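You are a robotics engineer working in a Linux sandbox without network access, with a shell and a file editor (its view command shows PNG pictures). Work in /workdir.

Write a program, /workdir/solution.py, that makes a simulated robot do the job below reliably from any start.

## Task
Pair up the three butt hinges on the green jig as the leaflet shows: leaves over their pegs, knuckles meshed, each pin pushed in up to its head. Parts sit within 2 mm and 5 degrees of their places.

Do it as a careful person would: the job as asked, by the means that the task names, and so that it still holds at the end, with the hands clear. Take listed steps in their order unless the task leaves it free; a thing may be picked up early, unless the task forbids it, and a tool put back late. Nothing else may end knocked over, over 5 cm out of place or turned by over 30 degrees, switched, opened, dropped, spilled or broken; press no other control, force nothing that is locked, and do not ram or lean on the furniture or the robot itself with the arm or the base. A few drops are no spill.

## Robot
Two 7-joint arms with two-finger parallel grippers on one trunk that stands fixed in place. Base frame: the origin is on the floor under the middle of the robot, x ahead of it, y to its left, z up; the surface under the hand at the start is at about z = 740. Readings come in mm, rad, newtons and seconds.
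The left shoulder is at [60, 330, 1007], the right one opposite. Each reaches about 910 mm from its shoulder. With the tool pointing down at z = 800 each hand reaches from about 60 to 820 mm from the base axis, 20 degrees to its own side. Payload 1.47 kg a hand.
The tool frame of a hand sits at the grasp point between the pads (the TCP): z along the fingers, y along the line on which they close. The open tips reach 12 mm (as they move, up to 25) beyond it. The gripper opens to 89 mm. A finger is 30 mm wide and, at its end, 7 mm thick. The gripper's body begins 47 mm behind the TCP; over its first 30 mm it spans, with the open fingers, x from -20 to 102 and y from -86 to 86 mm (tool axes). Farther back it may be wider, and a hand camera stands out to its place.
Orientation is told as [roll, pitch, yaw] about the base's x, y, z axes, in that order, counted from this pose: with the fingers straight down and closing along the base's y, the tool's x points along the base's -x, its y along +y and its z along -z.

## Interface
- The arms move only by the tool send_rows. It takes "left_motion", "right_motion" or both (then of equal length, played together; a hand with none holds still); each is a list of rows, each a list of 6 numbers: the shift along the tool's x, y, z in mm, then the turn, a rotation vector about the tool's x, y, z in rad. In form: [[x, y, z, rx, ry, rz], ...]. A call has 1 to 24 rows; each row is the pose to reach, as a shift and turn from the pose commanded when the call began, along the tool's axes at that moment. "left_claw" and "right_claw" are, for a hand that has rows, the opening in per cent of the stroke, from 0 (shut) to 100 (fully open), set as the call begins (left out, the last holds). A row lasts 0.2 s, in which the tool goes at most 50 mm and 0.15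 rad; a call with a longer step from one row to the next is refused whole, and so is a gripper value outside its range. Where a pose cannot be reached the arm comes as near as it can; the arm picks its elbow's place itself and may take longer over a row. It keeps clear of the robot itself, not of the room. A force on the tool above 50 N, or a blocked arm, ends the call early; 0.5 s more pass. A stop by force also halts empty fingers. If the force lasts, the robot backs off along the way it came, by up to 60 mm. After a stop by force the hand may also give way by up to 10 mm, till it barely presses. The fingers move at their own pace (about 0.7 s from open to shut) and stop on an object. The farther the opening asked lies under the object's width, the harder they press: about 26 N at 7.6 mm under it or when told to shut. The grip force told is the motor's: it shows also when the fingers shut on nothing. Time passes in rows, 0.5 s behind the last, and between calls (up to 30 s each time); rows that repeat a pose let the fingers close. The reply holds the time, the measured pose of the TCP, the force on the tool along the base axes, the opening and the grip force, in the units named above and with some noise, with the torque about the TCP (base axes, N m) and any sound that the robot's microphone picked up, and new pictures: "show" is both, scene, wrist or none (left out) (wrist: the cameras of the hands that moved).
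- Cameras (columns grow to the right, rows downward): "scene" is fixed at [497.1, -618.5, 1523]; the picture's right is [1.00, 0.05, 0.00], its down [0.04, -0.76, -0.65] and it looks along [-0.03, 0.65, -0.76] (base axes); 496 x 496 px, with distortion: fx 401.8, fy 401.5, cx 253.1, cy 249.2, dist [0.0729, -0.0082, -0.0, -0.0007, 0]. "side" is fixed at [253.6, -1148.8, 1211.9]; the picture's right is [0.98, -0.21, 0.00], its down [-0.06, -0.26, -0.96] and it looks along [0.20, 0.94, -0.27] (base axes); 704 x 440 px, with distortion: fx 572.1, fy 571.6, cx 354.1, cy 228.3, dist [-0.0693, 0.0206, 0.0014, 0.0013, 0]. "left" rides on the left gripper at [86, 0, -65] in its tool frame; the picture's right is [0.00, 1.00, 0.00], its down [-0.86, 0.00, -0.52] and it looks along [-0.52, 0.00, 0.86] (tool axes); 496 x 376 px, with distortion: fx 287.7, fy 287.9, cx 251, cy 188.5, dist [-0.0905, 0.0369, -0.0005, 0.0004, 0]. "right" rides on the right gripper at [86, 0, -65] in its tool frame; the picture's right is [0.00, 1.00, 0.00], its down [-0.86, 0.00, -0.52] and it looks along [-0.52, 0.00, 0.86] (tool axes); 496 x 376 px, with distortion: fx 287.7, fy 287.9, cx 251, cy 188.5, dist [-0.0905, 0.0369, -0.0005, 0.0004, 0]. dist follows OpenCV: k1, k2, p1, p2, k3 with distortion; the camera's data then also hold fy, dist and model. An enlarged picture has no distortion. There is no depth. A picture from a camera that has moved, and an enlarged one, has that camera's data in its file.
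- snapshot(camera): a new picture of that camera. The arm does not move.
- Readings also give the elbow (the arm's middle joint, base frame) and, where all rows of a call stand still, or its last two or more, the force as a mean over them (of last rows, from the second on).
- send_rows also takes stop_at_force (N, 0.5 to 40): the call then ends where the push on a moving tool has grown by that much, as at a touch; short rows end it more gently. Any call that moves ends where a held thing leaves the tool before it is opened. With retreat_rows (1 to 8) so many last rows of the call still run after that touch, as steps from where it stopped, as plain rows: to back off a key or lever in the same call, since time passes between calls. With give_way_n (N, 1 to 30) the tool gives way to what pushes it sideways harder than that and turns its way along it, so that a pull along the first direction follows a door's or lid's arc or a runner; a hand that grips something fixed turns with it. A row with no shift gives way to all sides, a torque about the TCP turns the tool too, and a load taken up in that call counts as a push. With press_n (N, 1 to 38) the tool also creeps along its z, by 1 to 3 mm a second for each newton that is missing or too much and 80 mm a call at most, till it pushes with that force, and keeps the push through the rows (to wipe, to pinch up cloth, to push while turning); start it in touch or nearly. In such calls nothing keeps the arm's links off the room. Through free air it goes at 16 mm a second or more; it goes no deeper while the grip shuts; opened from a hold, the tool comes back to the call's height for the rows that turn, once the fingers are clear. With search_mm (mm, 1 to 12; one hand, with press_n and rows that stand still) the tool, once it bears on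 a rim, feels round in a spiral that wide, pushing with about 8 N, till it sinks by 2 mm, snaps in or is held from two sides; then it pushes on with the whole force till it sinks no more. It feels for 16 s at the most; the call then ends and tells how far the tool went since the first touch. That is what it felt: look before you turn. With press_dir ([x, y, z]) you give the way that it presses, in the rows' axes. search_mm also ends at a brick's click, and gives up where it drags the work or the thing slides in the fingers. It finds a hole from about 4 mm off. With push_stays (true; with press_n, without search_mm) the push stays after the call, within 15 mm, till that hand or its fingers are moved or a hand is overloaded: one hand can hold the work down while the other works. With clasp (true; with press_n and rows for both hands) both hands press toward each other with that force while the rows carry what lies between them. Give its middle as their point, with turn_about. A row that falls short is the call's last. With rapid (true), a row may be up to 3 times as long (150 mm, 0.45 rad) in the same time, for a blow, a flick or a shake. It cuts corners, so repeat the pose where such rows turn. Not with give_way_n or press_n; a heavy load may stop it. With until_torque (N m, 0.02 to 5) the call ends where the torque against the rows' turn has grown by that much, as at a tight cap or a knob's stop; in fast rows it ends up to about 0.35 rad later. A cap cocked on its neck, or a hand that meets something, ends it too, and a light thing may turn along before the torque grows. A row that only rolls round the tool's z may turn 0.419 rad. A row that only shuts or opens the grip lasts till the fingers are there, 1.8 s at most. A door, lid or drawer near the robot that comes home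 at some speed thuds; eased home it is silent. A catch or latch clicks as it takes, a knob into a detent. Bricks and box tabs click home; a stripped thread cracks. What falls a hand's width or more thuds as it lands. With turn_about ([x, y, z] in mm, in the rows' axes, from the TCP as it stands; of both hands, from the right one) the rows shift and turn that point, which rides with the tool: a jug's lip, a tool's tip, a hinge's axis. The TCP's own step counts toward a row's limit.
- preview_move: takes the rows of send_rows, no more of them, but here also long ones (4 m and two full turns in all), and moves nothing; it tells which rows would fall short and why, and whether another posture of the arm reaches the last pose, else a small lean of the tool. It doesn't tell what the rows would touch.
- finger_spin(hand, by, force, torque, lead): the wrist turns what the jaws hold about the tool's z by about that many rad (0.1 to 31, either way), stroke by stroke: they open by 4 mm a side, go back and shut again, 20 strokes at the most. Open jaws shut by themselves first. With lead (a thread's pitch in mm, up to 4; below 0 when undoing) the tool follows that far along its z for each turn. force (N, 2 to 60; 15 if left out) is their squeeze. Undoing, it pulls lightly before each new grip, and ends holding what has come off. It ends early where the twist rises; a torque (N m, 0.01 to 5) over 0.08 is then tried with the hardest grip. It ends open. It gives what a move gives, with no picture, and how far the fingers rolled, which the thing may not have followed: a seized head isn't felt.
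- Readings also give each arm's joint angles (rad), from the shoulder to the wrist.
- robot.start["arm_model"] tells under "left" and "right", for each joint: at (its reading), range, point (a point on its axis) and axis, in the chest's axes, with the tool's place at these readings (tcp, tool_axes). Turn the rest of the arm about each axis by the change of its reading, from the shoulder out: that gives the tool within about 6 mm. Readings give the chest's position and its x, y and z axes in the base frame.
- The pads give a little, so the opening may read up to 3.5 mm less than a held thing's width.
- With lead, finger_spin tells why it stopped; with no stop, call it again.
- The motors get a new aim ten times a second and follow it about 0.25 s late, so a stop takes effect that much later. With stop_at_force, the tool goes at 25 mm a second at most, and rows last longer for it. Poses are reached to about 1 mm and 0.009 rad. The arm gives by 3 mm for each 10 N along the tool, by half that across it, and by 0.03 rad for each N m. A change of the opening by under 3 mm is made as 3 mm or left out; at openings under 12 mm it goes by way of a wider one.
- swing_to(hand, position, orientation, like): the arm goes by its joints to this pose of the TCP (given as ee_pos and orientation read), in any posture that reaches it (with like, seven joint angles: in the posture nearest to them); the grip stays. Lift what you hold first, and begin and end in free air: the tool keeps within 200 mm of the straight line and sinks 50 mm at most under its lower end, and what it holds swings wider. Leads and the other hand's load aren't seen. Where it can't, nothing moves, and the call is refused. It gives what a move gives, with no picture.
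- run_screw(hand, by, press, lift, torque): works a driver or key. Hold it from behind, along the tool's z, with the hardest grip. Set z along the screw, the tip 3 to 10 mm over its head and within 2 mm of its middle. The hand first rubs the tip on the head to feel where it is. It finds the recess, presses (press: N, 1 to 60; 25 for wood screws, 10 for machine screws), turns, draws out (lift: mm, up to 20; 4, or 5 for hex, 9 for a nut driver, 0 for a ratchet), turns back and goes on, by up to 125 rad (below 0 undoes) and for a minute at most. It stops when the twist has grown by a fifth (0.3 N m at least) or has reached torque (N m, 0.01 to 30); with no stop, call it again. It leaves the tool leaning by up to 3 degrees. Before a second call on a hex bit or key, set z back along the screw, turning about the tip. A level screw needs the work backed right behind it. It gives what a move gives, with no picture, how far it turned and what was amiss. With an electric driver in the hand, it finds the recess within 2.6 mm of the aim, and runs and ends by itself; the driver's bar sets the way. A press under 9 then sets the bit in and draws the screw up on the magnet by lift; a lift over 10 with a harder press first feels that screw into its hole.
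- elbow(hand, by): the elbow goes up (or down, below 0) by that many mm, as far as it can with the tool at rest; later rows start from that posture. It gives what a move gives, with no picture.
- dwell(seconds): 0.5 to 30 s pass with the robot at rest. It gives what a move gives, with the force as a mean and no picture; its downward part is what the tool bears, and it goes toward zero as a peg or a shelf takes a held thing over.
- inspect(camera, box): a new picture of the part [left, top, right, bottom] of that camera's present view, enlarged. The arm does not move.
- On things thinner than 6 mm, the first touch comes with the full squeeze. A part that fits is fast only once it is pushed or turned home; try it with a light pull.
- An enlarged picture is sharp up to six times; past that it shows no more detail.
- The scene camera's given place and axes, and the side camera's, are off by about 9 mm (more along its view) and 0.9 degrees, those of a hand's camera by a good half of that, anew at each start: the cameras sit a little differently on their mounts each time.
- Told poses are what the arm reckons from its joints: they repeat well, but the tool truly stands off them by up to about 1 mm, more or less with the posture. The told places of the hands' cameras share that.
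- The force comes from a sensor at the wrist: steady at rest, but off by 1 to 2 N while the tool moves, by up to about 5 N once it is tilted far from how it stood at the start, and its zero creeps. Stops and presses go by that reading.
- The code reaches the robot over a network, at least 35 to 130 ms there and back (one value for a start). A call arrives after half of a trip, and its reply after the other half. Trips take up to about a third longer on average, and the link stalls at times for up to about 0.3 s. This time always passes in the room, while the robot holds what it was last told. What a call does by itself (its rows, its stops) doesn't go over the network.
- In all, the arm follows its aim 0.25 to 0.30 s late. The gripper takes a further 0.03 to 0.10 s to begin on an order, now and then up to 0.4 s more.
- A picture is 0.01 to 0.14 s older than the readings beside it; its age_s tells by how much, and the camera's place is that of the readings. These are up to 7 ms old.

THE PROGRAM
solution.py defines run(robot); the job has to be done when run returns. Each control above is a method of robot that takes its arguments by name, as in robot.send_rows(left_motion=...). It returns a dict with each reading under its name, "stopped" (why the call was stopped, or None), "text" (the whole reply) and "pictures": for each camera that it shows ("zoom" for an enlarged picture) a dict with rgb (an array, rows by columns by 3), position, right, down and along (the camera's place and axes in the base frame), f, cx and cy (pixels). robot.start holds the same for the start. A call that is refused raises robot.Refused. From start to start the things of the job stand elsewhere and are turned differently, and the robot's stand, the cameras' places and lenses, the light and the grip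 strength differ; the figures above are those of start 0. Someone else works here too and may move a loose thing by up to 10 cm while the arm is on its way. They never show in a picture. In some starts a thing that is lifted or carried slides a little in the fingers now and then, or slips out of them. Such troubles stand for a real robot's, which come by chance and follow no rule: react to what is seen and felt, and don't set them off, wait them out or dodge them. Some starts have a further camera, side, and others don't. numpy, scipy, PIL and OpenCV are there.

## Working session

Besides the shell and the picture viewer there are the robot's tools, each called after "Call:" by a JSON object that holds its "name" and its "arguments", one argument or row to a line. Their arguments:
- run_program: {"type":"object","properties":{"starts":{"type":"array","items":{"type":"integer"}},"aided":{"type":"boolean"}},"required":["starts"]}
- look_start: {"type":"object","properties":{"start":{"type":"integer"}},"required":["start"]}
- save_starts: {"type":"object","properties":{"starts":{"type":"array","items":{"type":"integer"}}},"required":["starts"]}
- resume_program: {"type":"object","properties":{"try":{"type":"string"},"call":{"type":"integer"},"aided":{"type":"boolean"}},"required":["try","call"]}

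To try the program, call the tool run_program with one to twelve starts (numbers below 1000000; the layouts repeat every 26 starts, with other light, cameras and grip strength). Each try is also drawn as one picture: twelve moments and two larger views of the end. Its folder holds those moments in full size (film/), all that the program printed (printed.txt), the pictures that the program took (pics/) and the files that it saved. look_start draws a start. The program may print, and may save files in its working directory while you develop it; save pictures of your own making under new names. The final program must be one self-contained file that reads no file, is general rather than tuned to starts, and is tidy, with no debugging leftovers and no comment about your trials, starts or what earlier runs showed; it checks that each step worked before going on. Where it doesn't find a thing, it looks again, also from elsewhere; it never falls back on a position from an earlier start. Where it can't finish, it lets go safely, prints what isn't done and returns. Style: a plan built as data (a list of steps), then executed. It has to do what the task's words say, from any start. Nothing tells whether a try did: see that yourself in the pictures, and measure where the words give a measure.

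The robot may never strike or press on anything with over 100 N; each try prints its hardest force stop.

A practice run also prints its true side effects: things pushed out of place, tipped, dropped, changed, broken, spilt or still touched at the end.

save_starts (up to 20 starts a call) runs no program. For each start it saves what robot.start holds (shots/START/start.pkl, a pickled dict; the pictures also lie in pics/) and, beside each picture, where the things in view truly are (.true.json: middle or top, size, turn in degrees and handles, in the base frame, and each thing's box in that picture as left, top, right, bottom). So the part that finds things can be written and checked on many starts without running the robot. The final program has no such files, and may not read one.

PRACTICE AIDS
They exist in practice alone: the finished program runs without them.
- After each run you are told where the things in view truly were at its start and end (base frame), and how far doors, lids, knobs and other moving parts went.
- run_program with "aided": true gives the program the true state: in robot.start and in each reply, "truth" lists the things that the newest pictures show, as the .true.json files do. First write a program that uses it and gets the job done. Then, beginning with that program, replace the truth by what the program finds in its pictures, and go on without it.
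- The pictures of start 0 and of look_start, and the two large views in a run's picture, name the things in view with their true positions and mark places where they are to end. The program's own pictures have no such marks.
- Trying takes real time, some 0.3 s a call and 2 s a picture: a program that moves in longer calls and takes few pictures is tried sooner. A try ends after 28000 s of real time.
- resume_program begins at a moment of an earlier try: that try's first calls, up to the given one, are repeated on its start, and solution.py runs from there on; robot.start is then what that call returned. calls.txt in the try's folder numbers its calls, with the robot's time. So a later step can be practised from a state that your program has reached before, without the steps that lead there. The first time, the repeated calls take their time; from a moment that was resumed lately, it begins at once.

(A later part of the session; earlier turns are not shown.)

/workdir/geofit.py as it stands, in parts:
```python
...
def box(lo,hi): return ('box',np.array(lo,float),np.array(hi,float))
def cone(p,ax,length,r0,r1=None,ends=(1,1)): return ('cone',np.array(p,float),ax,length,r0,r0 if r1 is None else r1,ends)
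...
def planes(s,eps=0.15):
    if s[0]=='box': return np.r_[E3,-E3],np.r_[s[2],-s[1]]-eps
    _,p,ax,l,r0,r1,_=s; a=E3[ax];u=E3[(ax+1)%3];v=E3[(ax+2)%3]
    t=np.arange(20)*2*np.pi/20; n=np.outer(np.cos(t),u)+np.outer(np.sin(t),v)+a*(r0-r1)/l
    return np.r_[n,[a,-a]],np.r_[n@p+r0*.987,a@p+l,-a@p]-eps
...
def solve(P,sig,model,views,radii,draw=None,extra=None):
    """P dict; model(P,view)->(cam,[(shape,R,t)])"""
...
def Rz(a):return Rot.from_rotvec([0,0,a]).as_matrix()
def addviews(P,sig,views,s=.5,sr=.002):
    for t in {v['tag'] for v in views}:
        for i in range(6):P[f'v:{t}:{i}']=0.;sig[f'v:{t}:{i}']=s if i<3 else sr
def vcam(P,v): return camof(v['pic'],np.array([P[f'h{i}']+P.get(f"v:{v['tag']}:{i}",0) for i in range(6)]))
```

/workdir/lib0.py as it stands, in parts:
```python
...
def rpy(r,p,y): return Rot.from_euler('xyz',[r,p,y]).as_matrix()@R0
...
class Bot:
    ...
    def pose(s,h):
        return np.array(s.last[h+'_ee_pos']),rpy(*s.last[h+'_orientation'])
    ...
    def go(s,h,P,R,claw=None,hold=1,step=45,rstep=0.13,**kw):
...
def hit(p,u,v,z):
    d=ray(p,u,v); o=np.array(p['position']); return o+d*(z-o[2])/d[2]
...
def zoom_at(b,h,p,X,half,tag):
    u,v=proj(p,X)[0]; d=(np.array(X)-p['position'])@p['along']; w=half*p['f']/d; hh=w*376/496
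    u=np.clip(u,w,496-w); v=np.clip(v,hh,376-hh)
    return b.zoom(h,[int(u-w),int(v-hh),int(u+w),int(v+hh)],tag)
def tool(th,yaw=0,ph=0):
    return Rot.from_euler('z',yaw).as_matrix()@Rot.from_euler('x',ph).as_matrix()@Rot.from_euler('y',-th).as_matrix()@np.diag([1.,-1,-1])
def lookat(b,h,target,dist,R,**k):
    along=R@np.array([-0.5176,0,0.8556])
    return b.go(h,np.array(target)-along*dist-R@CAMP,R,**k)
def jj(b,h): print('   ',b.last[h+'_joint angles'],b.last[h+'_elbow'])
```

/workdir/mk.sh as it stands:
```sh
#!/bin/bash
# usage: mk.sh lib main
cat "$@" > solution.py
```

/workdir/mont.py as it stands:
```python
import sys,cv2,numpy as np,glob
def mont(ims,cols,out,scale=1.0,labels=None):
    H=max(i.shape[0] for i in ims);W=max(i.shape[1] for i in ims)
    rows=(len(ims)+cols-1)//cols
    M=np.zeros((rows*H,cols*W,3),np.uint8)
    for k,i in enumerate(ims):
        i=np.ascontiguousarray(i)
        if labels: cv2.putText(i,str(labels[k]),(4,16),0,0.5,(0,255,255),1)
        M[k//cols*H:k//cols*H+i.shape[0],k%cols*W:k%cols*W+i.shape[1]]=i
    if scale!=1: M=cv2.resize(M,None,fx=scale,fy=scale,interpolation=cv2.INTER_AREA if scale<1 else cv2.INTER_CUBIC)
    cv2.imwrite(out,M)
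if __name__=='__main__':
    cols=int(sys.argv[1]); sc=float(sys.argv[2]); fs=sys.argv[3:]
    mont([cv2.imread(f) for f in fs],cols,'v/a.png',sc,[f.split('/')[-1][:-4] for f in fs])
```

View /workdir/v/a.png

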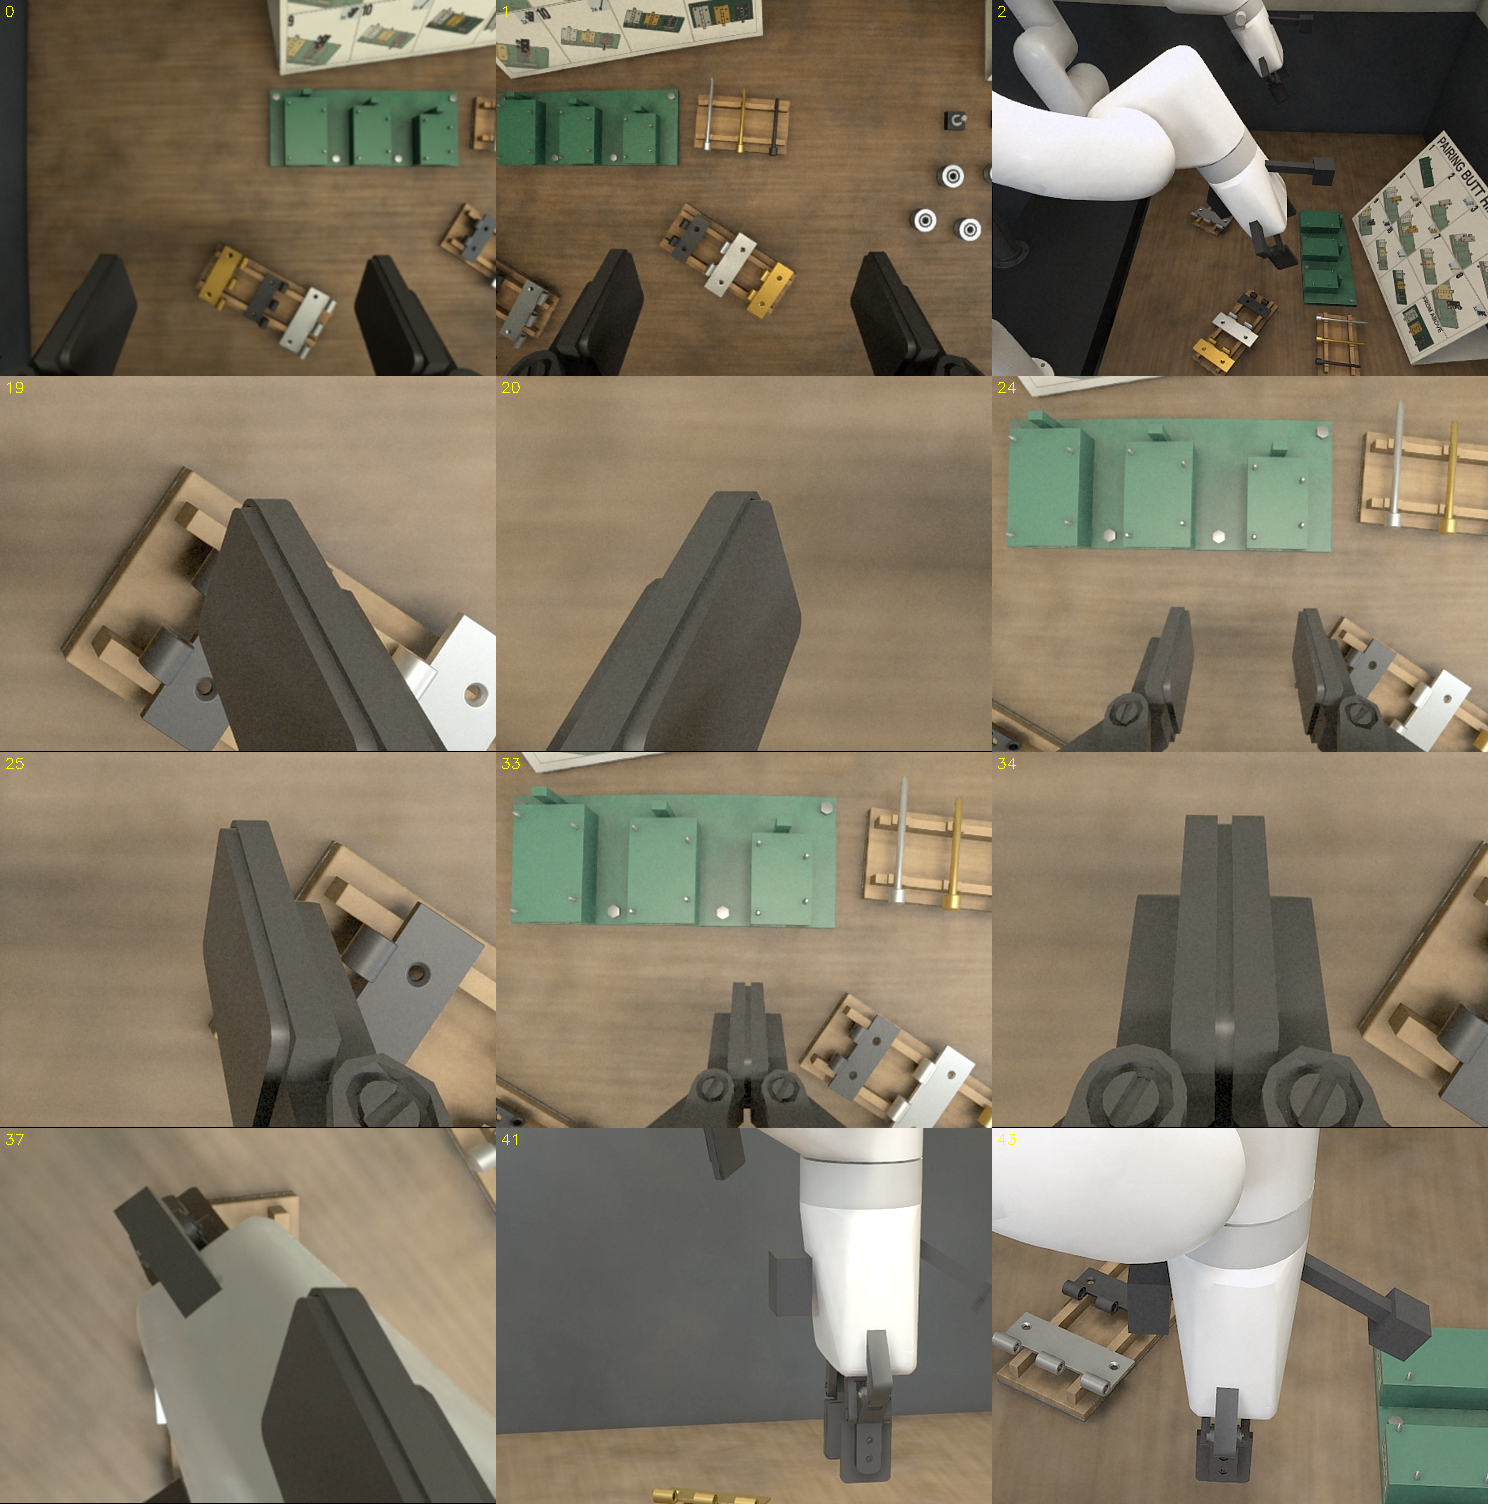

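```bash
cd /workdir; python3 -c "
from lib0 import *
for s in range(6):
  d=pickle.load(open(f'shots/{s}/start.pkl','rb'))
  for h in('left','right'):
    p=d['pictures'][h];P=np.array(d[h+'_ee_pos']);R=rpy(*d[h+'_orientation'])
    print(s,h,(R.T@(p['position']-P)).round(2),(R.T@p['along']).round(4),(R.T@p['right']).round(4),p['f'],p['rgb'].shape)
"
cat > gfing.py <<'E'
from geofit import *
L=pickle.load(open('geo1.pkl','rb'));J=pickle.load(open('gjig.pkl','rb'))
views=[l for l in L if l['tag'].startswith('jig') and 'dist' not in l['pic']]
P={k:v for k,v in J.items() if not k.startswith('v:')}
sig=dict(x=2.,y=2.,z=2.,yaw=.02)
for i in range(6):sig[f'h{i}']=5 if i<3 else .02
addviews(P,sig,views)
def model(P,v):
    sh=[box([P['bx0'],P['by0'],0],[P['bx1'],P['by1'],P['base']])]
    for i,y in enumerate((P['y0'],0,P['y2'])):
        o=P[f'o{i}'];Ln=P[f'L{i}'];t=P['top']
        sh.append(box([P['f'],y-o-P['bw'],P['base']],[Ln-P['b'],y+o+P['bw'],t]))
        sh.append(box([Ln+P['p0'],y-P['pw'],P['base']],[Ln+P['p1'],y+P['pw'],P['pt']]))
        for x,s in((P['e3'],1),(Ln-P['e3'],1),(P['e2'],-1),(Ln-P['e2'],-1)):
            sh+=[cone([x,y+s*o,t],2,P['ph0'],P['pr'],ends=(1,0)),cone([x,y+s*o,t+P['ph0']],2,P['ph']-P['ph0'],P['pr'],P['pr1'],ends=(0,1))]
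    return vcam(P,v),[(sh,Rz(P['yaw']),np.array([P['x'],P['y'],P['z']]))]
solve(P,sig,model,views,[8,6,4,3,2,2,2])
for t in sorted({v['tag'] for v in views}):print(t,[round(float(P[f'v:{t}:{i}']),2 if i<3 else 4) for i in range(6)])
H={f'h{i}':P[f'h{i}'] for i in range(6)}
views=[l for l in L if l['tag'].startswith('fing') and 'dist' not in l['pic'] and l['tag']!='fing0']
a=np.array([-.5187,0,.855]);a/=np.linalg.norm(a);r=np.array([0,1.,0]);dn=np.cross(a,r)
for v in views: v['pic']=dict(v['pic'],position=np.array([86.6,0,-64.2]),right=r,down=dn,along=a)
P=dict(H,tip=12.,w=16.,rc=3.,pad=1.5,th=6.,inset=1.,rw=8.,rt=12.,rz=6.,g0=0.,x0=0.,y0=0.,lk=55.)
sig={k:1.5 for k in P if k[0]!='h'};sig['x0']=.3;sig['lk']=.01
def model(P,v):
    g=v['gap'];z=P['tip']+np.sqrt(P['lk']**2-(g/2-8.985)**2)-np.sqrt(P['lk']**2-35.465**2);sh=[]
    for s in(1,-1):
        def bx(w,y0,y1,z0,z1):
            ys=sorted((s*(g/2+P['g0']+y0),s*(g/2+P['g0']+y1)));return box([-w,ys[0],z0],[w,ys[1],z1])
        for y0,y1,i in((0,P['pad'],P['inset']),(P['pad'],P['th'],0)):
            w=P['w']-i;rc=P['rc']-i*.3
            sh+=[bx(w,y0,y1,z-38,z-i-rc),bx(w-rc,y0,y1,z-i-rc,z-i)]
            for x in(1,-1):sh.append(cone([x*(w-rc),min(s*(g/2+P['g0']+y0),s*(g/2+P['g0']+y1)),z-i-rc],1,y1-y0,rc))
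        sh.append(bx(P['rw'],P['th'],P['rt'],z-38,z-P['rz']))
    return vcam(P,v),[(sh,np.eye(3),np.array([P['x0'],P['y0'],0]))]
ims=solve(P,sig,model,views,[12,10,8,6,4,3,2,2,2])
mont([ims[i] for i in(0,1,4,8)],2,'v/a.png',.7)
E
python3 gfing.py | grep -v '^[0-9]* med'
```

```text
0 left [ 86.83   0.2  -63.93] [-5.193e-01 -4.000e-04  8.546e-01] [-9.e-04  1.e+00 -1.e-04] 287.7 (376, 496, 3)
0 right [ 86.67  -0.3  -65.37] [-5.182e-01  5.000e-04  8.552e-01] [ 5.e-04  1.e+00 -2.e-04] 287.7 (376, 496, 3)
1 left [ 86.2  -0.7 -64.1] [-5.152e-01 -7.000e-04  8.572e-01] [-3.e-04  1.e+00  5.e-04] 287.7 (376, 496, 3)
1 right [ 85.8   -0.27 -65.2 ] [-5.154e-01 -3.000e-04  8.569e-01] [5.e-04 1.e+00 6.e-04] 287.7 (376, 496, 3)
2 left [ 8.713e+01 -3.000e-02 -6.383e+01] [-0.5176 -0.0027  0.8557] [-0.0024  1.      0.0018] 287.7 (376, 496, 3)
2 right [ 86.4  -0.2 -64.9] [-0.5168 -0.0015  0.8561] [-1.4e-03  1.0e+00  9.0e-04] 287.7 (376, 496, 3)
3 left [ 86.4   -0.47 -63.9 ] [-0.5182 -0.0012  0.8552] [-1.e-03  1.e+00  8.e-04] 287.7 (376, 496, 3)
3 right [ 86.   -0.2 -65.3] [-0.5175 -0.0009  0.8557] [-1.6e-03  1.0e+00  1.0e-04] 287.7 (376, 496, 3)
4 left [ 86.4   -0.56 -64.3 ] [-0.5171  0.0011  0.8559] [-0.0012  1.     -0.002 ] 287.7 (376, 496, 3)
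4 right [ 86.4   -0.57 -65.2 ] [-0.5179  0.0017  0.8555] [ 0.0011  1.     -0.0014] 287.7 (376, 496, 3)
5 left [ 85.7   -0.37 -63.7 ] [-0.5172  0.001   0.8558] [2.2e-03 1.0e+00 2.0e-04] 287.7 (376, 496, 3)
5 right [ 8.577e+01  6.000e-02 -6.537e+01] [-0.517  0.     0.856] [9.e-04 1.e+00 4.e-04] 287.7 (376, 496, 3)
{'x': 612.93, 'y': 40.44, 'z': 739.78, 'yaw': -0.0021, 'h0': -0.61, 'h1': -1.65, 'h2': -5.37, 'h3': -0.0068, 'h4': 0.0021, 'h5': -0.0076}
jig0 [0.09, 0.17, -0.14, 0.0007, -0.001, 0.0003]
jig1 [-0.08, 0.03, -0.17, 0.0011, 0.0004, 0.0003]
jig2 [0.04, 0.03, 0.11, 0.0001, 0.0005, 0.0]
jig3 [0.02, -0.09, 0.17, -0.0, 0.0003, 0.0008]
jig4 [-0.08, -0.14, 0.02, -0.0018, -0.0002, -0.0014]
{'tip': 12.02, 'w': 15.83, 'rc': 2.23, 'pad': 2.15, 'th': 7.0, 'inset': 1.09, 'rw': 8.4, 'rt': 12.12, 'rz': 6.21, 'g0': 0.02, 'x0': -0.06, 'y0': 0.04, 'lk': 55.0}
```

View /workdir/v/a.png

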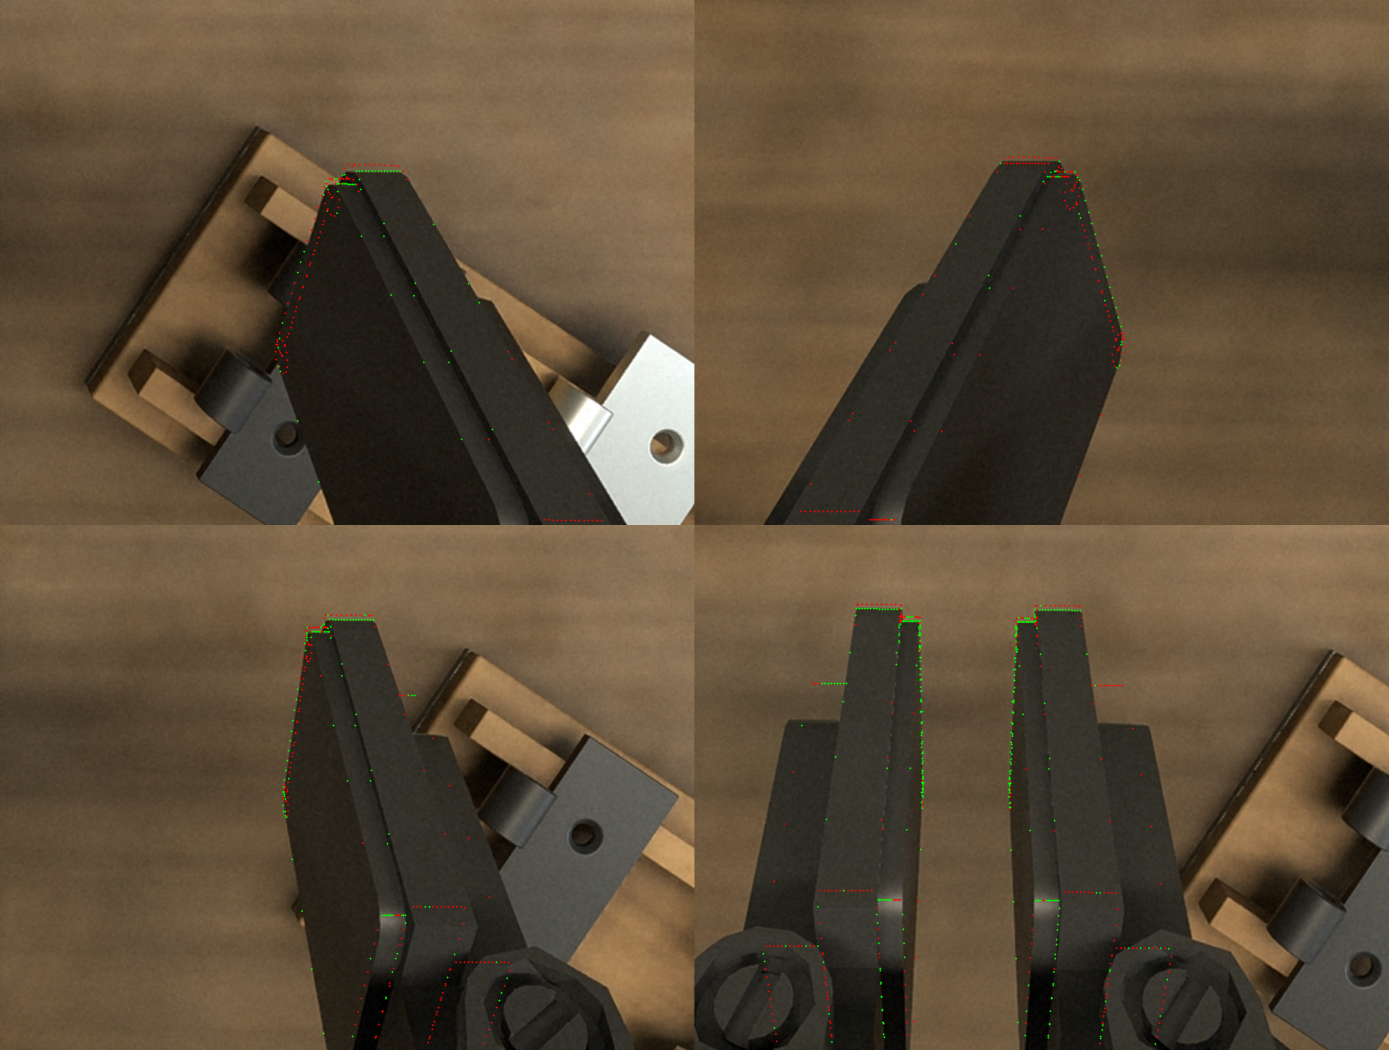

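```bash
cd /workdir; python3 -c "
from lib0 import *
for l in pickle.load(open('geo1.pkl','rb')):
    if l.get('pose') is None: continue
    p=l['pic'];P,R=l['pose']
    print(l['tag'],l['h'],(R.T@(p['position']-P)).round(2),(R.T@p['along']).round(4),(R.T@p['right']).round(4))
"
cat > e1.py <<'E'
def run(robot):
    b=Bot(robot)
    b.go('left',[420,300,1060],rpy(0,0,0))
    b.go('right',[420,-220,1060],rpy(0,0,0))
    b.last=robot.send_rows(left_motion=[[0,0,0,0,0,-np.pi*(i+1)/10] for i in range(10)],right_motion=[[0,0,0,0,0,np.pi*(i+1)/10] for i in range(10)])
    h='right'
    def err(P,R,tag):
        p,r=b.pose(h); print(tag,(p-P).round(1),(Rot.from_matrix(r@R.T).as_rotvec()*1000).round(0),b.last[h+'_force'])
    for P,R in (([650,100,850],tool(.55,0,.12)),([400,-300,830],tool(.4,.4,.12)),([720,-50,850],tool(.5,0,0))):
        b.go(h,P,R,hold=0); err(P,R,'go')
        for i in range(2): b.last=robot.dwell(seconds=.5); err(P,R,'dwell')
        for i in range(3): b.go(h,P,R,hold=1); err(P,R,'corr')
        jj(b,h)
        for d in ([0,0,-5],[0,0,-5],[3,0,0],[3,0,0],[-3,0,0],[0,.5,0],[0,.5,0],[0,-.5,0]):
            P=np.array(P)+d; rr=[[*map(float,b.pose(h)[1].T@d),0,0,0]]*2
            b.last=robot.send_rows(right_motion=rr); err(P,R,'step%s'%d)
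    print(robot.snapshot(camera='right')['text'])
    print(b.last['text'])
E
./mk.sh lib0.py e1.py
```

```text
sv left [ 85.21  -0.16 -64.56] [-5.152e-01 -4.000e-04  8.571e-01] [-1.7e-03  1.0e+00 -5.0e-04]
sv right [ 86.33   0.39 -65.24] [-5.158e-01 -5.000e-04  8.567e-01] [-1.3e-03  1.0e+00 -2.0e-04]
jig0 right [ 86.27   0.43 -65.14] [-5.158e-01  4.000e-04  8.568e-01] [-9.e-04  1.e+00 -9.e-04]
jig1 right [ 86.22  -0.1  -65.42] [-0.5162  0.0013  0.8565] [-5.0e-04  1.0e+00 -1.8e-03]
jig2 right [ 86.24   0.63 -65.43] [-0.5152 -0.0021  0.857 ] [-7.0e-04  1.0e+00  1.9e-03]
jig3 right [ 86.34  -0.16 -65.44] [-5.152e-01 -4.000e-04  8.571e-01] [-1.e-04  1.e+00  4.e-04]
jig4 right [ 86.16   0.36 -65.34] [-5.152e-01 -1.000e-04  8.571e-01] [-8.e-04  1.e+00 -4.e-04]
fing100 right [ 85.95   0.5  -65.39] [-0.515  -0.0013  0.8572] [-1.6e-03  1.0e+00  6.0e-04]
fing75 right [ 86.08   0.5  -65.22] [-0.5167 -0.0014  0.8562] [-1.6e-03  1.0e+00  7.0e-04]
fing50 right [ 86.17   0.5  -65.17] [-0.5167 -0.0013  0.8562] [-1.6e-03  1.0e+00  6.0e-04]
fing25 right [ 86.08   0.42 -65.22] [-0.5167 -0.0014  0.8562] [1.0e-04 1.0e+00 1.7e-03]
fing12 right [ 86.08   0.42 -65.22] [-0.5167 -0.0014  0.8562] [1.0e-04 1.0e+00 1.7e-03]
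fing0 right [ 86.17   0.42 -65.17] [-0.5167 -0.0014  0.8562] [1.0e-04 1.0e+00 1.7e-03]
oth left [ 85.82  -0.5  -64.4 ] [-5.157e-01  6.000e-04  8.568e-01] [-4.e-04  1.e+00 -8.e-04]
oth left [ 85.67  -0.56 -64.06] [-0.5157  0.0009  0.8568] [-0.0013  1.     -0.0017]
```

Call:
{"name": "run_program", "arguments": {
  "starts": [0]
}}

```text
start 0: the program ran to its end; ended at 56 s after 46 calls; force stops 0; side effects: none; picture: runs/007_start0/film.png
truly, at the start (base frame, mm): steel three-knuckle leaf middle [378.0, 135.0, 768.0], turned 61.0 degrees; steel two-knuckle leaf middle [466.0, -189.0, 768.0], turned -123.0 degrees; steel button-head pin middle [690.0, -162.0, 765.0], turned -94.0 degrees; brass three-knuckle leaf middle [448.0, 260.0, 768.0], turned 61.0 degrees; brass two-knuckle leaf middle [426.0, -249.0, 768.0], turned -123.0 degrees; brass button-head pin middle [681.0, -212.0, 765.0], turned -94.0 degrees; black three-knuckle leaf middle [413.0, 198.0, 768.0], turned 61.0 degrees; black two-knuckle leaf middle [505.0, -129.0, 768.0], turned -123.0 degrees; black button-head pin middle [671.0, -261.0, 765.0], turned -94.0 degrees; parts board middle [466.0, -189.0, 751.0], turned -123.0 degrees; parts board middle [413.0, 198.0, 751.0], turned -119.0 degrees; pin cradle middle [678.0, -211.0, 752.0], turned -94.0 degrees
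truly, at the end (base frame, mm): steel three-knuckle leaf middle [378.0, 135.0, 768.0], turned 61.0 degrees; steel two-knuckle leaf middle [466.0, -189.0, 768.0], turned -123.0 degrees; steel button-head pin middle [690.0, -162.0, 765.0], turned -94.0 degrees; brass three-knuckle leaf middle [448.0, 260.0, 768.0], turned 61.0 degrees; brass two-knuckle leaf middle [426.0, -249.0, 768.0], turned -123.0 degrees; brass button-head pin middle [681.0, -212.0, 765.0], turned -94.0 degrees; black three-knuckle leaf middle [413.0, 198.0, 768.0], turned 61.0 degrees; black two-knuckle leaf middle [505.0, -129.0, 768.0], turned -123.0 degrees; black button-head pin middle [671.0, -261.0, 765.0], turned -94.0 degrees; leaflet middle [885.0, -21.0, 873.0], turned -81.0 degrees; pin cradle middle [678.0, -211.0, 752.0], turned -94.0 degrees; parts board middle [466.0, -189.0, 751.0], turned -123.0 degrees; parts board middle [413.0, 198.0, 751.0], turned -119.0 degrees
 -0.8 -0.3] [-1. -1.  3.] [0.2, -1.0, 0.1]
dwell [ 1.6 -0.8 -0.4] [-1. -1.  3.] [0.4, -1.1, 0.1]
corr [-0.8 -0.4 -0.3] [-1. -1.  3.] [0.5, -1.2, 0.3]
corr [ 0.3  0.5 -0.3] [-1. -1.  3.] [0.5, -1.2, 0.4]
corr [ 0.  -0.7  0.6] [-1. -1. -6.] [0.6, -0.9, 0.2]
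    [-0.403, -0.337, 0.513, 2.866, 1.11, 0.424, -1.255] [21.0, -285.1, 1298.8]
step[0, 0, -5] [ 0.  -0.2  0.7] [ 1. -1. -6.] [0.3, -1.2, 0.2]
step[0, 0, -5] [ 0.  -0.6  0.4] [-1. -1. -6.] [0.5, -1.2, 0.4]
step[3, 0, 0] [-0.1 -0.6  0.3] [-1. -1. -6.] [0.3, -1.2, 0.2]
step[3, 0, 0] [ 0.1 -0.3  0.1] [-1. -1. -6.] [0.4, -0.9, 0.3]
step[-3, 0, 0] [-0.5 -0.5  0.2] [-1. -1. -6.] [0.8, -1.0, 0.1]
step[0, 0.5, 0] [-0.5  0.   0.2] [-1. -1. -6.] [0.7, -1.2, 0.3]
step[0, 0.5, 0] [-0.5 -0.5  0.2] [-1. -1. -6.] [0.8, -1.1, 0.2]
step[0, -0.5, 0] [-0.5  0.   0.2] [-1. -1. -6.] [0.8, -1.1, 0.3]
go [ 0.  -1.1  0.2] [6. 3. 2.] [-0.1, -0.7, 0.7]
dwell [-0.1 -1.2  0.1] [4. 3. 1.] [-0.1, -0.7, 0.9]
dwell [-0.1 -1.2  0.1] [4. 3. 1.] [-0.1, -0.7, 0.8]
corr [ 0.2  1.6 -0.1] [-3.  2.  2.] [-0.2, -0.6, 0.6]
corr [-0.1 -0.7 -0.3] [-3.  2.  2.] [0.1, -0.5, 0.7]
corr [ 0.6  0.5 -0.4] [ 4.  3. -8.] [0.1, -0.6, 0.8]
    [0.559, 0.709, -0.159, 1.557, -0.257, 0.443, 0.677] [260.0, -215.1, 1196.1]
step[0, 0, -5] [-0.2  0.3  0.4] [ 4.  3. -8.] [0.1, -0.3, 1.0]
step[0, 0, -5] [0.5 0.4 0.3] [ 4. -2. -8.] [0.1, -0.4, 0.6]
step[3, 0, 0] [-0.6  0.5  0.2] [ 4. -2. -8.] [0.0, -0.5, 0.6]
step[3, 0, 0] [-0.7  0.5  0.2] [ 4. -2. -8.] [-0.3, -0.5, 0.4]
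step[-3, 0, 0] [0.3 0.5 0.3] [ 4. -2. -8.] [-0.2, -0.8, 0.6]
step[0, 0.5, 0] [0.4 0.1 0.3] [ 4. -2. -8.] [-0.1, -0.7, 0.7]
step[0, 0.5, 0] [0.4 0.4 0.2] [ 4. -2. -8.] [0.1, -0.8, 0.6]
step[0, -0.5, 0] [0.3 0.9 0.2] [ 4. -2. -8.] [-0.1, -0.8, 0.8]
taken
time_s: 55.8
left_ee_pos: [420.0, 299.9, 1059.7]
left_orientation: [0.002, -0.004, -3.14]
left_force: [0.1, -0.3, 0.3]
left_ft_torque: [0.06, 0.02, -0.02]
left_finger_gap: 88.9
left_grip_force: 0.0
left_joint angles: [0.007, -0.398, 0.061, 2.164, 0.026, 1.379, 0.059]
left_elbow: [-4.8, 327.1, 1297.0]
right_ee_pos: [723.3, -48.6, 840.2]
right_orientation: [-0.005, 0.502, 3.131]
right_force: [-0.1, -0.8, 0.8]
right_ft_torque: [0.1, 0.04, 0.05]
right_finger_gap: 88.9
right_grip_force: 0.1
right_joint angles: [0.562, 0.735, -0.166, 1.548, -0.26, 0.422, 0.686]
right_elbow: [263.0, -212.1, 1189.8]
right joints allow a turn about the tool's z of: [3.142, -4.189]
chest position: [-0.1, -0.2, 1007.0]
chest axes: [[1.0, 0.0, 0.0], [0.0, 1.0, 0.0], [0.0, 0.0, 1.0]]
```

```bash
cd /workdir; head -44 runs/007_start0/printed.txt | cut -c1-200
```

```text
go [-0.8  1.1  2.2] [ 1.  3. -1.] [-0.1, -0.9, 1.3]
dwell [-1.6  1.7  1. ] [ 4. -1.  2.] [0.2, -0.9, 0.7]
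dwell [-1.6  1.7  1. ] [ 4. -1.  2.] [0.2, -0.9, 0.7]
corr [0.5 0.1 0. ] [ 4. -1.  2.] [0.1, -1.2, 0.7]
corr [0.6 0.  0. ] [-6. -2.  1.] [0.0, -0.8, 0.5]
corr [-0.6 -0.3  0.3] [-0.  5. -6.] [0.0, -1.5, 0.6]
    [0.922, 0.757, -0.323, 1.539, -0.161, 0.393, 0.911] [216.9, -151.1, 1186.1]
step[0, 0, -5] [-1.  -0.1  0.3] [-0.  5. -6.] [-0.1, -1.0, 1.0]
step[0, 0, -5] [-0.8  0.1  0.3] [-0.  5. -6.] [-0.2, -1.3, 0.6]
step[3, 0, 0] [-0.5 -0.8  0.3] [-0.  5. -6.] [0.0, -1.1, 0.7]
step[3, 0, 0] [-0.3 -0.4  0.5] [-0.  5. -6.] [0.1, -0.8, 0.9]
step[-3, 0, 0] [-0.2 -0.6  0. ] [-0.  5. -6.] [-0.1, -1.1, 0.9]
step[0, 0.5, 0] [-0.3  0.   0.4] [-0.  5. -6.] [0.1, -1.2, 0.9]
step[0, 0.5, 0] [-0.2 -0.6  0.4] [-0.  5. -6.] [0.1, -1.2, 0.7]
step[0, -0.5, 0] [-0.2 -0.2  0.4] [-0.  5. -6.] [0.1, -1.5, 1.0]
go [ 1.6 -0.9 -0.4] [-1. -1.  3.] [0.4, -1.2, 0.2]
dwell [ 1.7 -0.8 -0.3] [-1. -1.  3.] [0.2, -1.0, 0.1]
dwell [ 1.6 -0.8 -0.4] [-1. -1.  3.] [0.4, -1.1, 0.1]
corr [-0.8 -0.4 -0.3] [-1. -1.  3.] [0.5, -1.2, 0.3]
corr [ 0.3  0.5 -0.3] [-1. -1.  3.] [0.5, -1.2, 0.4]
corr [ 0.  -0.7  0.6] [-1. -1. -6.] [0.6, -0.9, 0.2]
    [-0.403, -0.337, 0.513, 2.866, 1.11, 0.424, -1.255] [21.0, -285.1, 1298.8]
step[0, 0, -5] [ 0.  -0.2  0.7] [ 1. -1. -6.] [0.3, -1.2, 0.2]
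step[0, 0, -5] [ 0.  -0.6  0.4] [-1. -1. -6.] [0.5, -1.2, 0.4]
step[3, 0, 0] [-0.1 -0.6  0.3] [-1. -1. -6.] [0.3, -1.2, 0.2]
step[3, 0, 0] [ 0.1 -0.3  0.1] [-1. -1. -6.] [0.4, -0.9, 0.3]
step[-3, 0, 0] [-0.5 -0.5  0.2] [-1. -1. -6.] [0.8, -1.0, 0.1]
step[0, 0.5, 0] [-0.5  0.   0.2] [-1. -1. -6.] [0.7, -1.2, 0.3]
step[0, 0.5, 0] [-0.5 -0.5  0.2] [-1. -1. -6.] [0.8, -1.1, 0.2]
step[0, -0.5, 0] [-0.5  0.   0.2] [-1. -1. -6.] [0.8, -1.1, 0.3]
go [ 0.  -1.1  0.2] [6. 3. 2.] [-0.1, -0.7, 0.7]
dwell [-0.1 -1.2  0.1] [4. 3. 1.] [-0.1, -0.7, 0.9]
dwell [-0.1 -1.2  0.1] [4. 3. 1.] [-0.1, -0.7, 0.8]
corr [ 0.2  1.6 -0.1] [-3.  2.  2.] [-0.2, -0.6, 0.6]
corr [-0.1 -0.7 -0.3] [-3.  2.  2.] [0.1, -0.5, 0.7]
corr [ 0.6  0.5 -0.4] [ 4.  3. -8.] [0.1, -0.6, 0.8]
    [0.559, 0.709, -0.159, 1.557, -0.257, 0.443, 0.677] [260.0, -215.1, 1196.1]
step[0, 0, -5] [-0.2  0.3  0.4] [ 4.  3. -8.] [0.1, -0.3, 1.0]
step[0, 0, -5] [0.5 0.4 0.3] [ 4. -2. -8.] [0.1, -0.4, 0.6]
step[3, 0, 0] [-0.6  0.5  0.2] [ 4. -2. -8.] [0.0, -0.5, 0.6]
step[3, 0, 0] [-0.7  0.5  0.2] [ 4. -2. -8.] [-0.3, -0.5, 0.4]
step[-3, 0, 0] [0.3 0.5 0.3] [ 4. -2. -8.] [-0.2, -0.8, 0.6]
step[0, 0.5, 0] [0.4 0.1 0.3] [ 4. -2. -8.] [-0.1, -0.7, 0.7]
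step[0, 0.5, 0] [0.4 0.4 0.2] [ 4. -2. -8.] [0.1, -0.8, 0.6]
```

```bash
cd /workdir; mkdir -p src; cat > src/a_geometry.py <<'E'
"""Pair up three butt hinges on the green jig.

The hand cameras find the jig and the parts by fitting edge models to their
pictures. Each part is picked up, measured in the fingers, brought to its
place and checked there. Lengths are in mm, angles in rad, forces in N.
"""
import math
from dataclasses import dataclass, field
from functools import lru_cache

import cv2
import numpy as np
from scipy.spatial import ConvexHull
from scipy.spatial.transform import Rotation

# ---------------------------------------------------------------- frames

inv = np.linalg.inv
norm = np.linalg.norm


def frame(position=(0, 0, 0), turn=(0, 0, 0)):
    """4 x 4 pose from a position and a rotation vector."""
    pose = np.eye(4)
    pose[:3, :3] = Rotation.from_rotvec(turn).as_matrix()
    pose[:3, 3] = position
    return pose


def shift(x=0.0, y=0.0, z=0.0):
    return frame((x, y, z))


def turn(x=0.0, y=0.0, z=0.0):
    return frame(turn=(x, y, z))


def six(pose):
    """Position and rotation vector of a pose."""
    return np.r_[pose[:3, 3], Rotation.from_matrix(pose[:3, :3]).as_rotvec()]


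def apply(pose, points):
    return np.asarray(points, float) @ pose[:3, :3].T + pose[:3, 3]


def heading(pose):
    return math.atan2(pose[1, 0], pose[0, 0])


def leaning(lean, yaw=0.0, roll=0.0):
    """Tool axes with the camera ahead and the fingers `lean` forward of straight down."""
    return turn(z=yaw) @ turn(x=roll) @ turn(y=-lean) @ turn(x=math.pi)


# ---------------------------------------------------------------- shapes

def block(xs, ys, zs):
    return np.array([(x, y, z) for x in xs for y in ys for z in zs], float)


def lathe(origin, axis, profile, sides=24):
    """Corners of a turned body; the profile lists (place along the axis, radius)."""
    angles = 2 * np.pi * np.arange(sides) / sides
    rings = [np.c_[np.full(sides, at), r * np.cos(angles), r * np.sin(angles)] for at, r in profile]
    return np.roll(np.vstack(rings), axis, axis=1) + origin


class Solid:
    """A convex body."""

    def __init__(self, corners):
        self.corners = np.asarray(corners, float)
        self.hull = ConvexHull(self.corners)
        self.planes = np.unique(self.hull.equations.round(6), axis=0)
        self.middle = (self.corners.min(0) + self.corners.max(0)) / 2
        self.radius = norm(self.corners - self.middle, axis=1).max()

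    def edges(self):
        """Each edge as its two ends and the normals of its two faces."""
        normals = self.hull.equations[:, :3]
        for i, neighbours in enumerate(self.hull.neighbors):
            for k, j in enumerate(neighbours):
                if j > i and normals[i] @ normals[j] < 0.9999:
                    a, b = self.corners[np.delete(self.hull.simplices[i], k)]
                    yield a, b, normals[i], normals[j]

    def hides(self, points, eye):
        """Which points the body hides from the eye."""
        rays, to_middle = eye - points, self.middle - points
        along = np.clip((rays * to_middle).sum(1) / (rays * rays).sum(1), 0, 1)
        near = norm(to_middle - along[:, None] * rays, axis=1) < self.radius
        depth = -0.12 - points[near] @ self.planes[:, :3].T - self.planes[:, 3]
        rate = rays[near] @ self.planes[:, :3].T + 1e-9
        crossing = depth / rate
        hidden = np.zeros(len(points), bool)
        hidden[near] = (np.where(rate < 0, crossing, 0).max(1).clip(0)
                        < np.where(rate > 0, crossing, 1).min(1).clip(None, 1))
        return hidden

    def distance(self, points):
        """Lower bound of the points' distance from the body; negative inside."""
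        return (points @ self.planes[:, :3].T + self.planes[:, 3]).max(1)


class Model:
    """Convex bodies and the sampled edges by which a picture shows them.

    `rims` are circles (middle, axis, side they face, radius); `bulk` are
    bodies that hide things but whose own edges are not looked for.
    """

    def __init__(self, bodies, rims=(), bulk=(), spacing=1.5):
        self.solids = [Solid(corners) for corners in bodies]
        lines = [edge for solid in self.solids for edge in solid.edges()]
        self.solids += [Solid(corners) for corners in bulk]
        for middle, axis, side, radius in rims:
            circle, normal = lathe(middle, axis, [(0, radius)]), side * np.eye(3)[axis]
            lines += [(a, b, normal, normal) for a, b in zip(circle, np.roll(circle, 1, 0))]
        rows = []
        for a, b, one, other in lines:
            length = norm(b - a)
            count = math.ceil(length / spacing)
            sharp = one is other or one @ other < 0.7
            rows += [np.r_[a + (b - a) * (i + 0.5) / count, (b - a) / length, one, other, sharp,
                           math.sqrt(length / count / spacing)] for i in range(count)]
        rows = np.array(rows)
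        self.points, self.tangents, *self.normals = np.hsplit(rows[:, :12], 4)
        self.sharp, self.weights = rows[:, 12] > 0, rows[:, 13]
        self.corners = np.vstack([solid.corners for solid in self.solids])

    def hides(self, points, eye):
        return np.any([solid.hides(points, eye) for solid in self.solids], axis=0)

    def distance(self, points):
        return np.min([solid.distance(points) for solid in self.solids], axis=0)

    def outline(self, eye):
        """Indices of the edge samples that show from the eye."""
        one, other = (((eye - self.points) * normal).sum(1) > 0 for normal in self.normals)
        index = np.flatnonzero((one != other) | (self.sharp & one))
        return index[~self.hides(self.points[index], eye)]


# ---------------------------------------------------------------- the things of the job

BENCH_Z = 740.0
RAIL_HEIGHT = 22.0      # the racks hold the parts so high above the bench
BLOCK_HEIGHT = 34.0     # the jig's blocks carry the leaves so high
PEG_HEIGHT = 6.6
PLATE = 3.0             # thickness of a leaf
KNUCKLE = 6.0           # radius of a knuckle, and the height of its bore
SHANK, HEAD, HEAD_LENGTH = 3.0, 6.5, 12.0


@dataclass(frozen=True)
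class Hinge:
    """The jig's frame: on the bench under the front end of the middle hinge, x along the pins."""
    finish: str
    length: float
    width: float        # of a leaf, from the pin's axis to its outer edge
    station: float      # y of its axis on the jig

    def holes(self, side):
        """(x, y) of a leaf's screw holes, from the middle of the hinge."""
        x = self.length / 2 - (10 if side > 0 else 20)
        return [(end * x, side * (self.width - 13)) for end in (-1, 1)]

    def knuckles(self, side):
        """From and to where a leaf's knuckles run along the axis."""
        pitch, end = self.length / 5, self.length / 2
        return [(max(-end, (k - 0.5) * pitch + 0.5 - (k == -2)), min(end, (k + 0.5) * pitch - 0.5 + (k == 2)))
                for k in ((-2, 0, 2) if side > 0 else (-1, 1))]


HINGES = (Hinge("steel", 100, 38, 98), Hinge("brass", 88, 35, 0), Hinge("black", 76, 32, -98))


@dataclass(frozen=True)
class Part:
    """A leaf (side +1: three knuckles, plate to the left; -1: two knuckles) or a pin (side 0).

    A leaf's frame lies under the middle of its knuckles' axis, a pin's on its axis under the head.
    """
    hinge: Hinge
    side: int

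    def __str__(self):
        return f"{self.hinge.finish} {('pin', 'three-knuckle leaf', 'two-knuckle leaf')[self.side]}"

    @property
    def is_pin(self):
        return self.side == 0

    @property
    def seat(self):
        """Where the part belongs, in the jig's frame."""
        if self.is_pin:
            return shift(0, self.hinge.station, BLOCK_HEIGHT + KNUCKLE)
        return shift(self.hinge.length / 2, self.hinge.station, BLOCK_HEIGHT)

    @property
    @lru_cache(maxsize=None)
    def model(self):
        length, width, side = self.hinge.length, self.hinge.width, self.side
        if self.is_pin:
            return Model([lathe((0, 0, 0), 0, [(-HEAD_LENGTH, 1.5), (-11.6, 4), (-10.5, HEAD), (-0.3, HEAD), (0, 6)]),
                          lathe((0, 0, 0), 0, [(-1, SHANK), (length - 3.7, SHANK), (length, 1.4)])])
        spans = self.hinge.knuckles(side)
        plate = block((-length / 2, length / 2), (7 * side, width * side), (0, PLATE))
        knuckles = [lathe((0, 0, KNUCKLE), 0, [(a, KNUCKLE), (b, KNUCKLE)]) for a, b in spans]
        rims = [((x, y, PLATE), 2, 1, 4.1) for x, y in self.hinge.holes(side)]
        rims += [((x, y, 0), 2, -1, 2.7) for x, y in self.hinge.holes(side)]
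        tabs = [block(span, (2 * side, 8 * side), (0, PLATE)) for span in spans]
        return Model([plate] + knuckles, rims, tabs)


def jig_model():
    bodies = [block((0.2, 119.4), (-149.5, 149.5), (0, 10.1))]
    for hinge in HINGES:
        y, half, end = hinge.station, hinge.width - 7.1, hinge.length
        bodies.append(block((1.05, end - 0.15), (y - half, y + half), (10.1, BLOCK_HEIGHT)))
        bodies.append(block((end + 1.15, end + 8.9), (y - 5.9, y + 5.9), (10.1, 45.9)))
        bodies += [lathe((end / 2 + x, y + across, BLOCK_HEIGHT), 2,
                         [(0, 2.35), (2.4, 2.35), (PEG_HEIGHT, 0.86)], 16)
                   for x, across in hinge.holes(1) + hinge.holes(-1)]
    return Model(bodies, spacing=2.5)


JIG = jig_model()

# ---------------------------------------------------------------- the hand

STROKE = 88.9
CAMERA = shift(86.3, 0, -64.7) @ turn(y=-0.543) @ turn(z=math.pi / 2)


def fingertip(gap):
    """How far the fingers reach beyond the TCP; they swing on links of 55 mm."""
    return math.sqrt(55 ** 2 - (gap / 2 - 9) ** 2) - 30.5


def slab(half_width, ys, top, tip, corner):
    """A finger's plate with a rounded end."""
    arc = [(half_width - corner * (1 - math.cos(a)), tip - corner * (1 - math.sin(a)))
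           for a in np.linspace(0, math.pi / 2, 6)]
    return np.array([(s * x, y, z) for x, z in arc + [(half_width, top)] for s in (1, -1) for y in ys])


@lru_cache(maxsize=64)
def hand_model(gap):
    """The fingers and their links in the tool's frame."""
    tip, y = fingertip(gap), gap / 2
    finger = [slab(15, (y, y + 2), tip - 40, tip - 1, 2.5), slab(16, (y + 2, y + 7), tip - 42, tip, 3)]
    bulk = [slab(9, (y + 7, y + 15), tip - 42, tip - 5, 7),
            np.vstack([block((-13, 13), (y + 1, y + 21), (tip - 37, tip - 50)), block((-13, 13), (y, y + 45), (tip - 65,))])]
    mirror = np.array([1, -1, 1])
    return Model(finger + [body * mirror for body in finger], bulk=bulk + [body * mirror for body in bulk], spacing=1.0)

E
cat > src/dev_collect.py <<'E'
def run(robot):
    b=Bot(robot); out=[]
    def snap(h,tag):
        r=robot.snapshot(camera=h); out.append(dict(h=h,tag=tag,pic=r['pictures'][h],truth=r.get('truth'),read={k:v for k,v in r.items() if k.startswith(h)})); return r
    T={}
    b.go('left',[420,260,1060],rpy(0,0,0))
    b.go('right',[420,-260,1060],rpy(0,0,0))
    b.last=robot.send_rows(left_motion=[[0,0,0,0,0,-np.pi*(i+1)/10] for i in range(10)],right_motion=[[0,0,0,0,0,np.pi*(i+1)/10] for i in range(10)])
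    b.go('left',[520,240,1090],tool(.54),hold=2); r1=snap('left','survey')
    b.go('right',[520,-220,1090],tool(.54),hold=2); r2=snap('right','survey')
    for r in (robot.start,r1,r2):
        for t in r['truth']: T[t['name']]=t
    G=[]
    for r,h in ((r1,'left'),(r2,'right')):
        p=r['pictures'][h]; f=p['rgb'].astype('f')+5; g=((f[...,1]>1.25*f[...,0])&(f[...,1]>1.05*f[...,2])).astype('uint8')
        g=cv2.morphologyEx(g,cv2.MORPH_OPEN,np.ones((9,9)))
        n,lab,st,c=cv2.connectedComponentsWithStats(g)
        if n>1:
            k=1+st[1:,4].argmax(); vs,us=np.nonzero(lab==k); G+=[hit(p,u,v,752) for u,v in zip(us[::23],vs[::23])]
    G=np.array(G); c=(G.min(0)+G.max(0))/2; c[2]=770; print('jig',c)
    for h,s in (('left',1),('right',-1)):
        o='left' if h=='right' else 'right'
        b.go(o,[400,np.clip(c[1]-s*340,-430,430),1060],tool(.3))
        for yaw,th,d,dy in ((-s*.6,.7,240,40),(0,.85,250,20),(s*.3,.6,230,70)):
            lookat(b,h,c+[-10,s*dy,0],d,tool(th,yaw),hold=2); b.st(h); jj(b,h); snap(h,'jig')
        for n in ([f+' three-knuckle leaf' for f in('black',)] if h=='left' else ['steel two-knuckle leaf','brass button-head pin']):
            t=T[n]; yaw=np.radians((t['yaw'])%180-90)
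            lookat(b,h,np.array(t['centre'])+[15,0,0],215,tool(.4,yaw*.7),hold=2); b.st(h); jj(b,h); r=snap(h,n)
            for t in r['truth']:
                if n.split()[1] in t['name']:
                    zoom_at(b,h,r['pictures'][h],t['centre'],85,''); out.append(dict(h=h,tag='zoom '+t['name'],pic=b.log[-1]['pic'],truth=r['truth'],read=out[-1]['read']))
    pickle.dump((out,T),open('log.pkl','wb'))
E
./mk.sh lib0.py src/dev_collect.py
```

```text
(no output)
```

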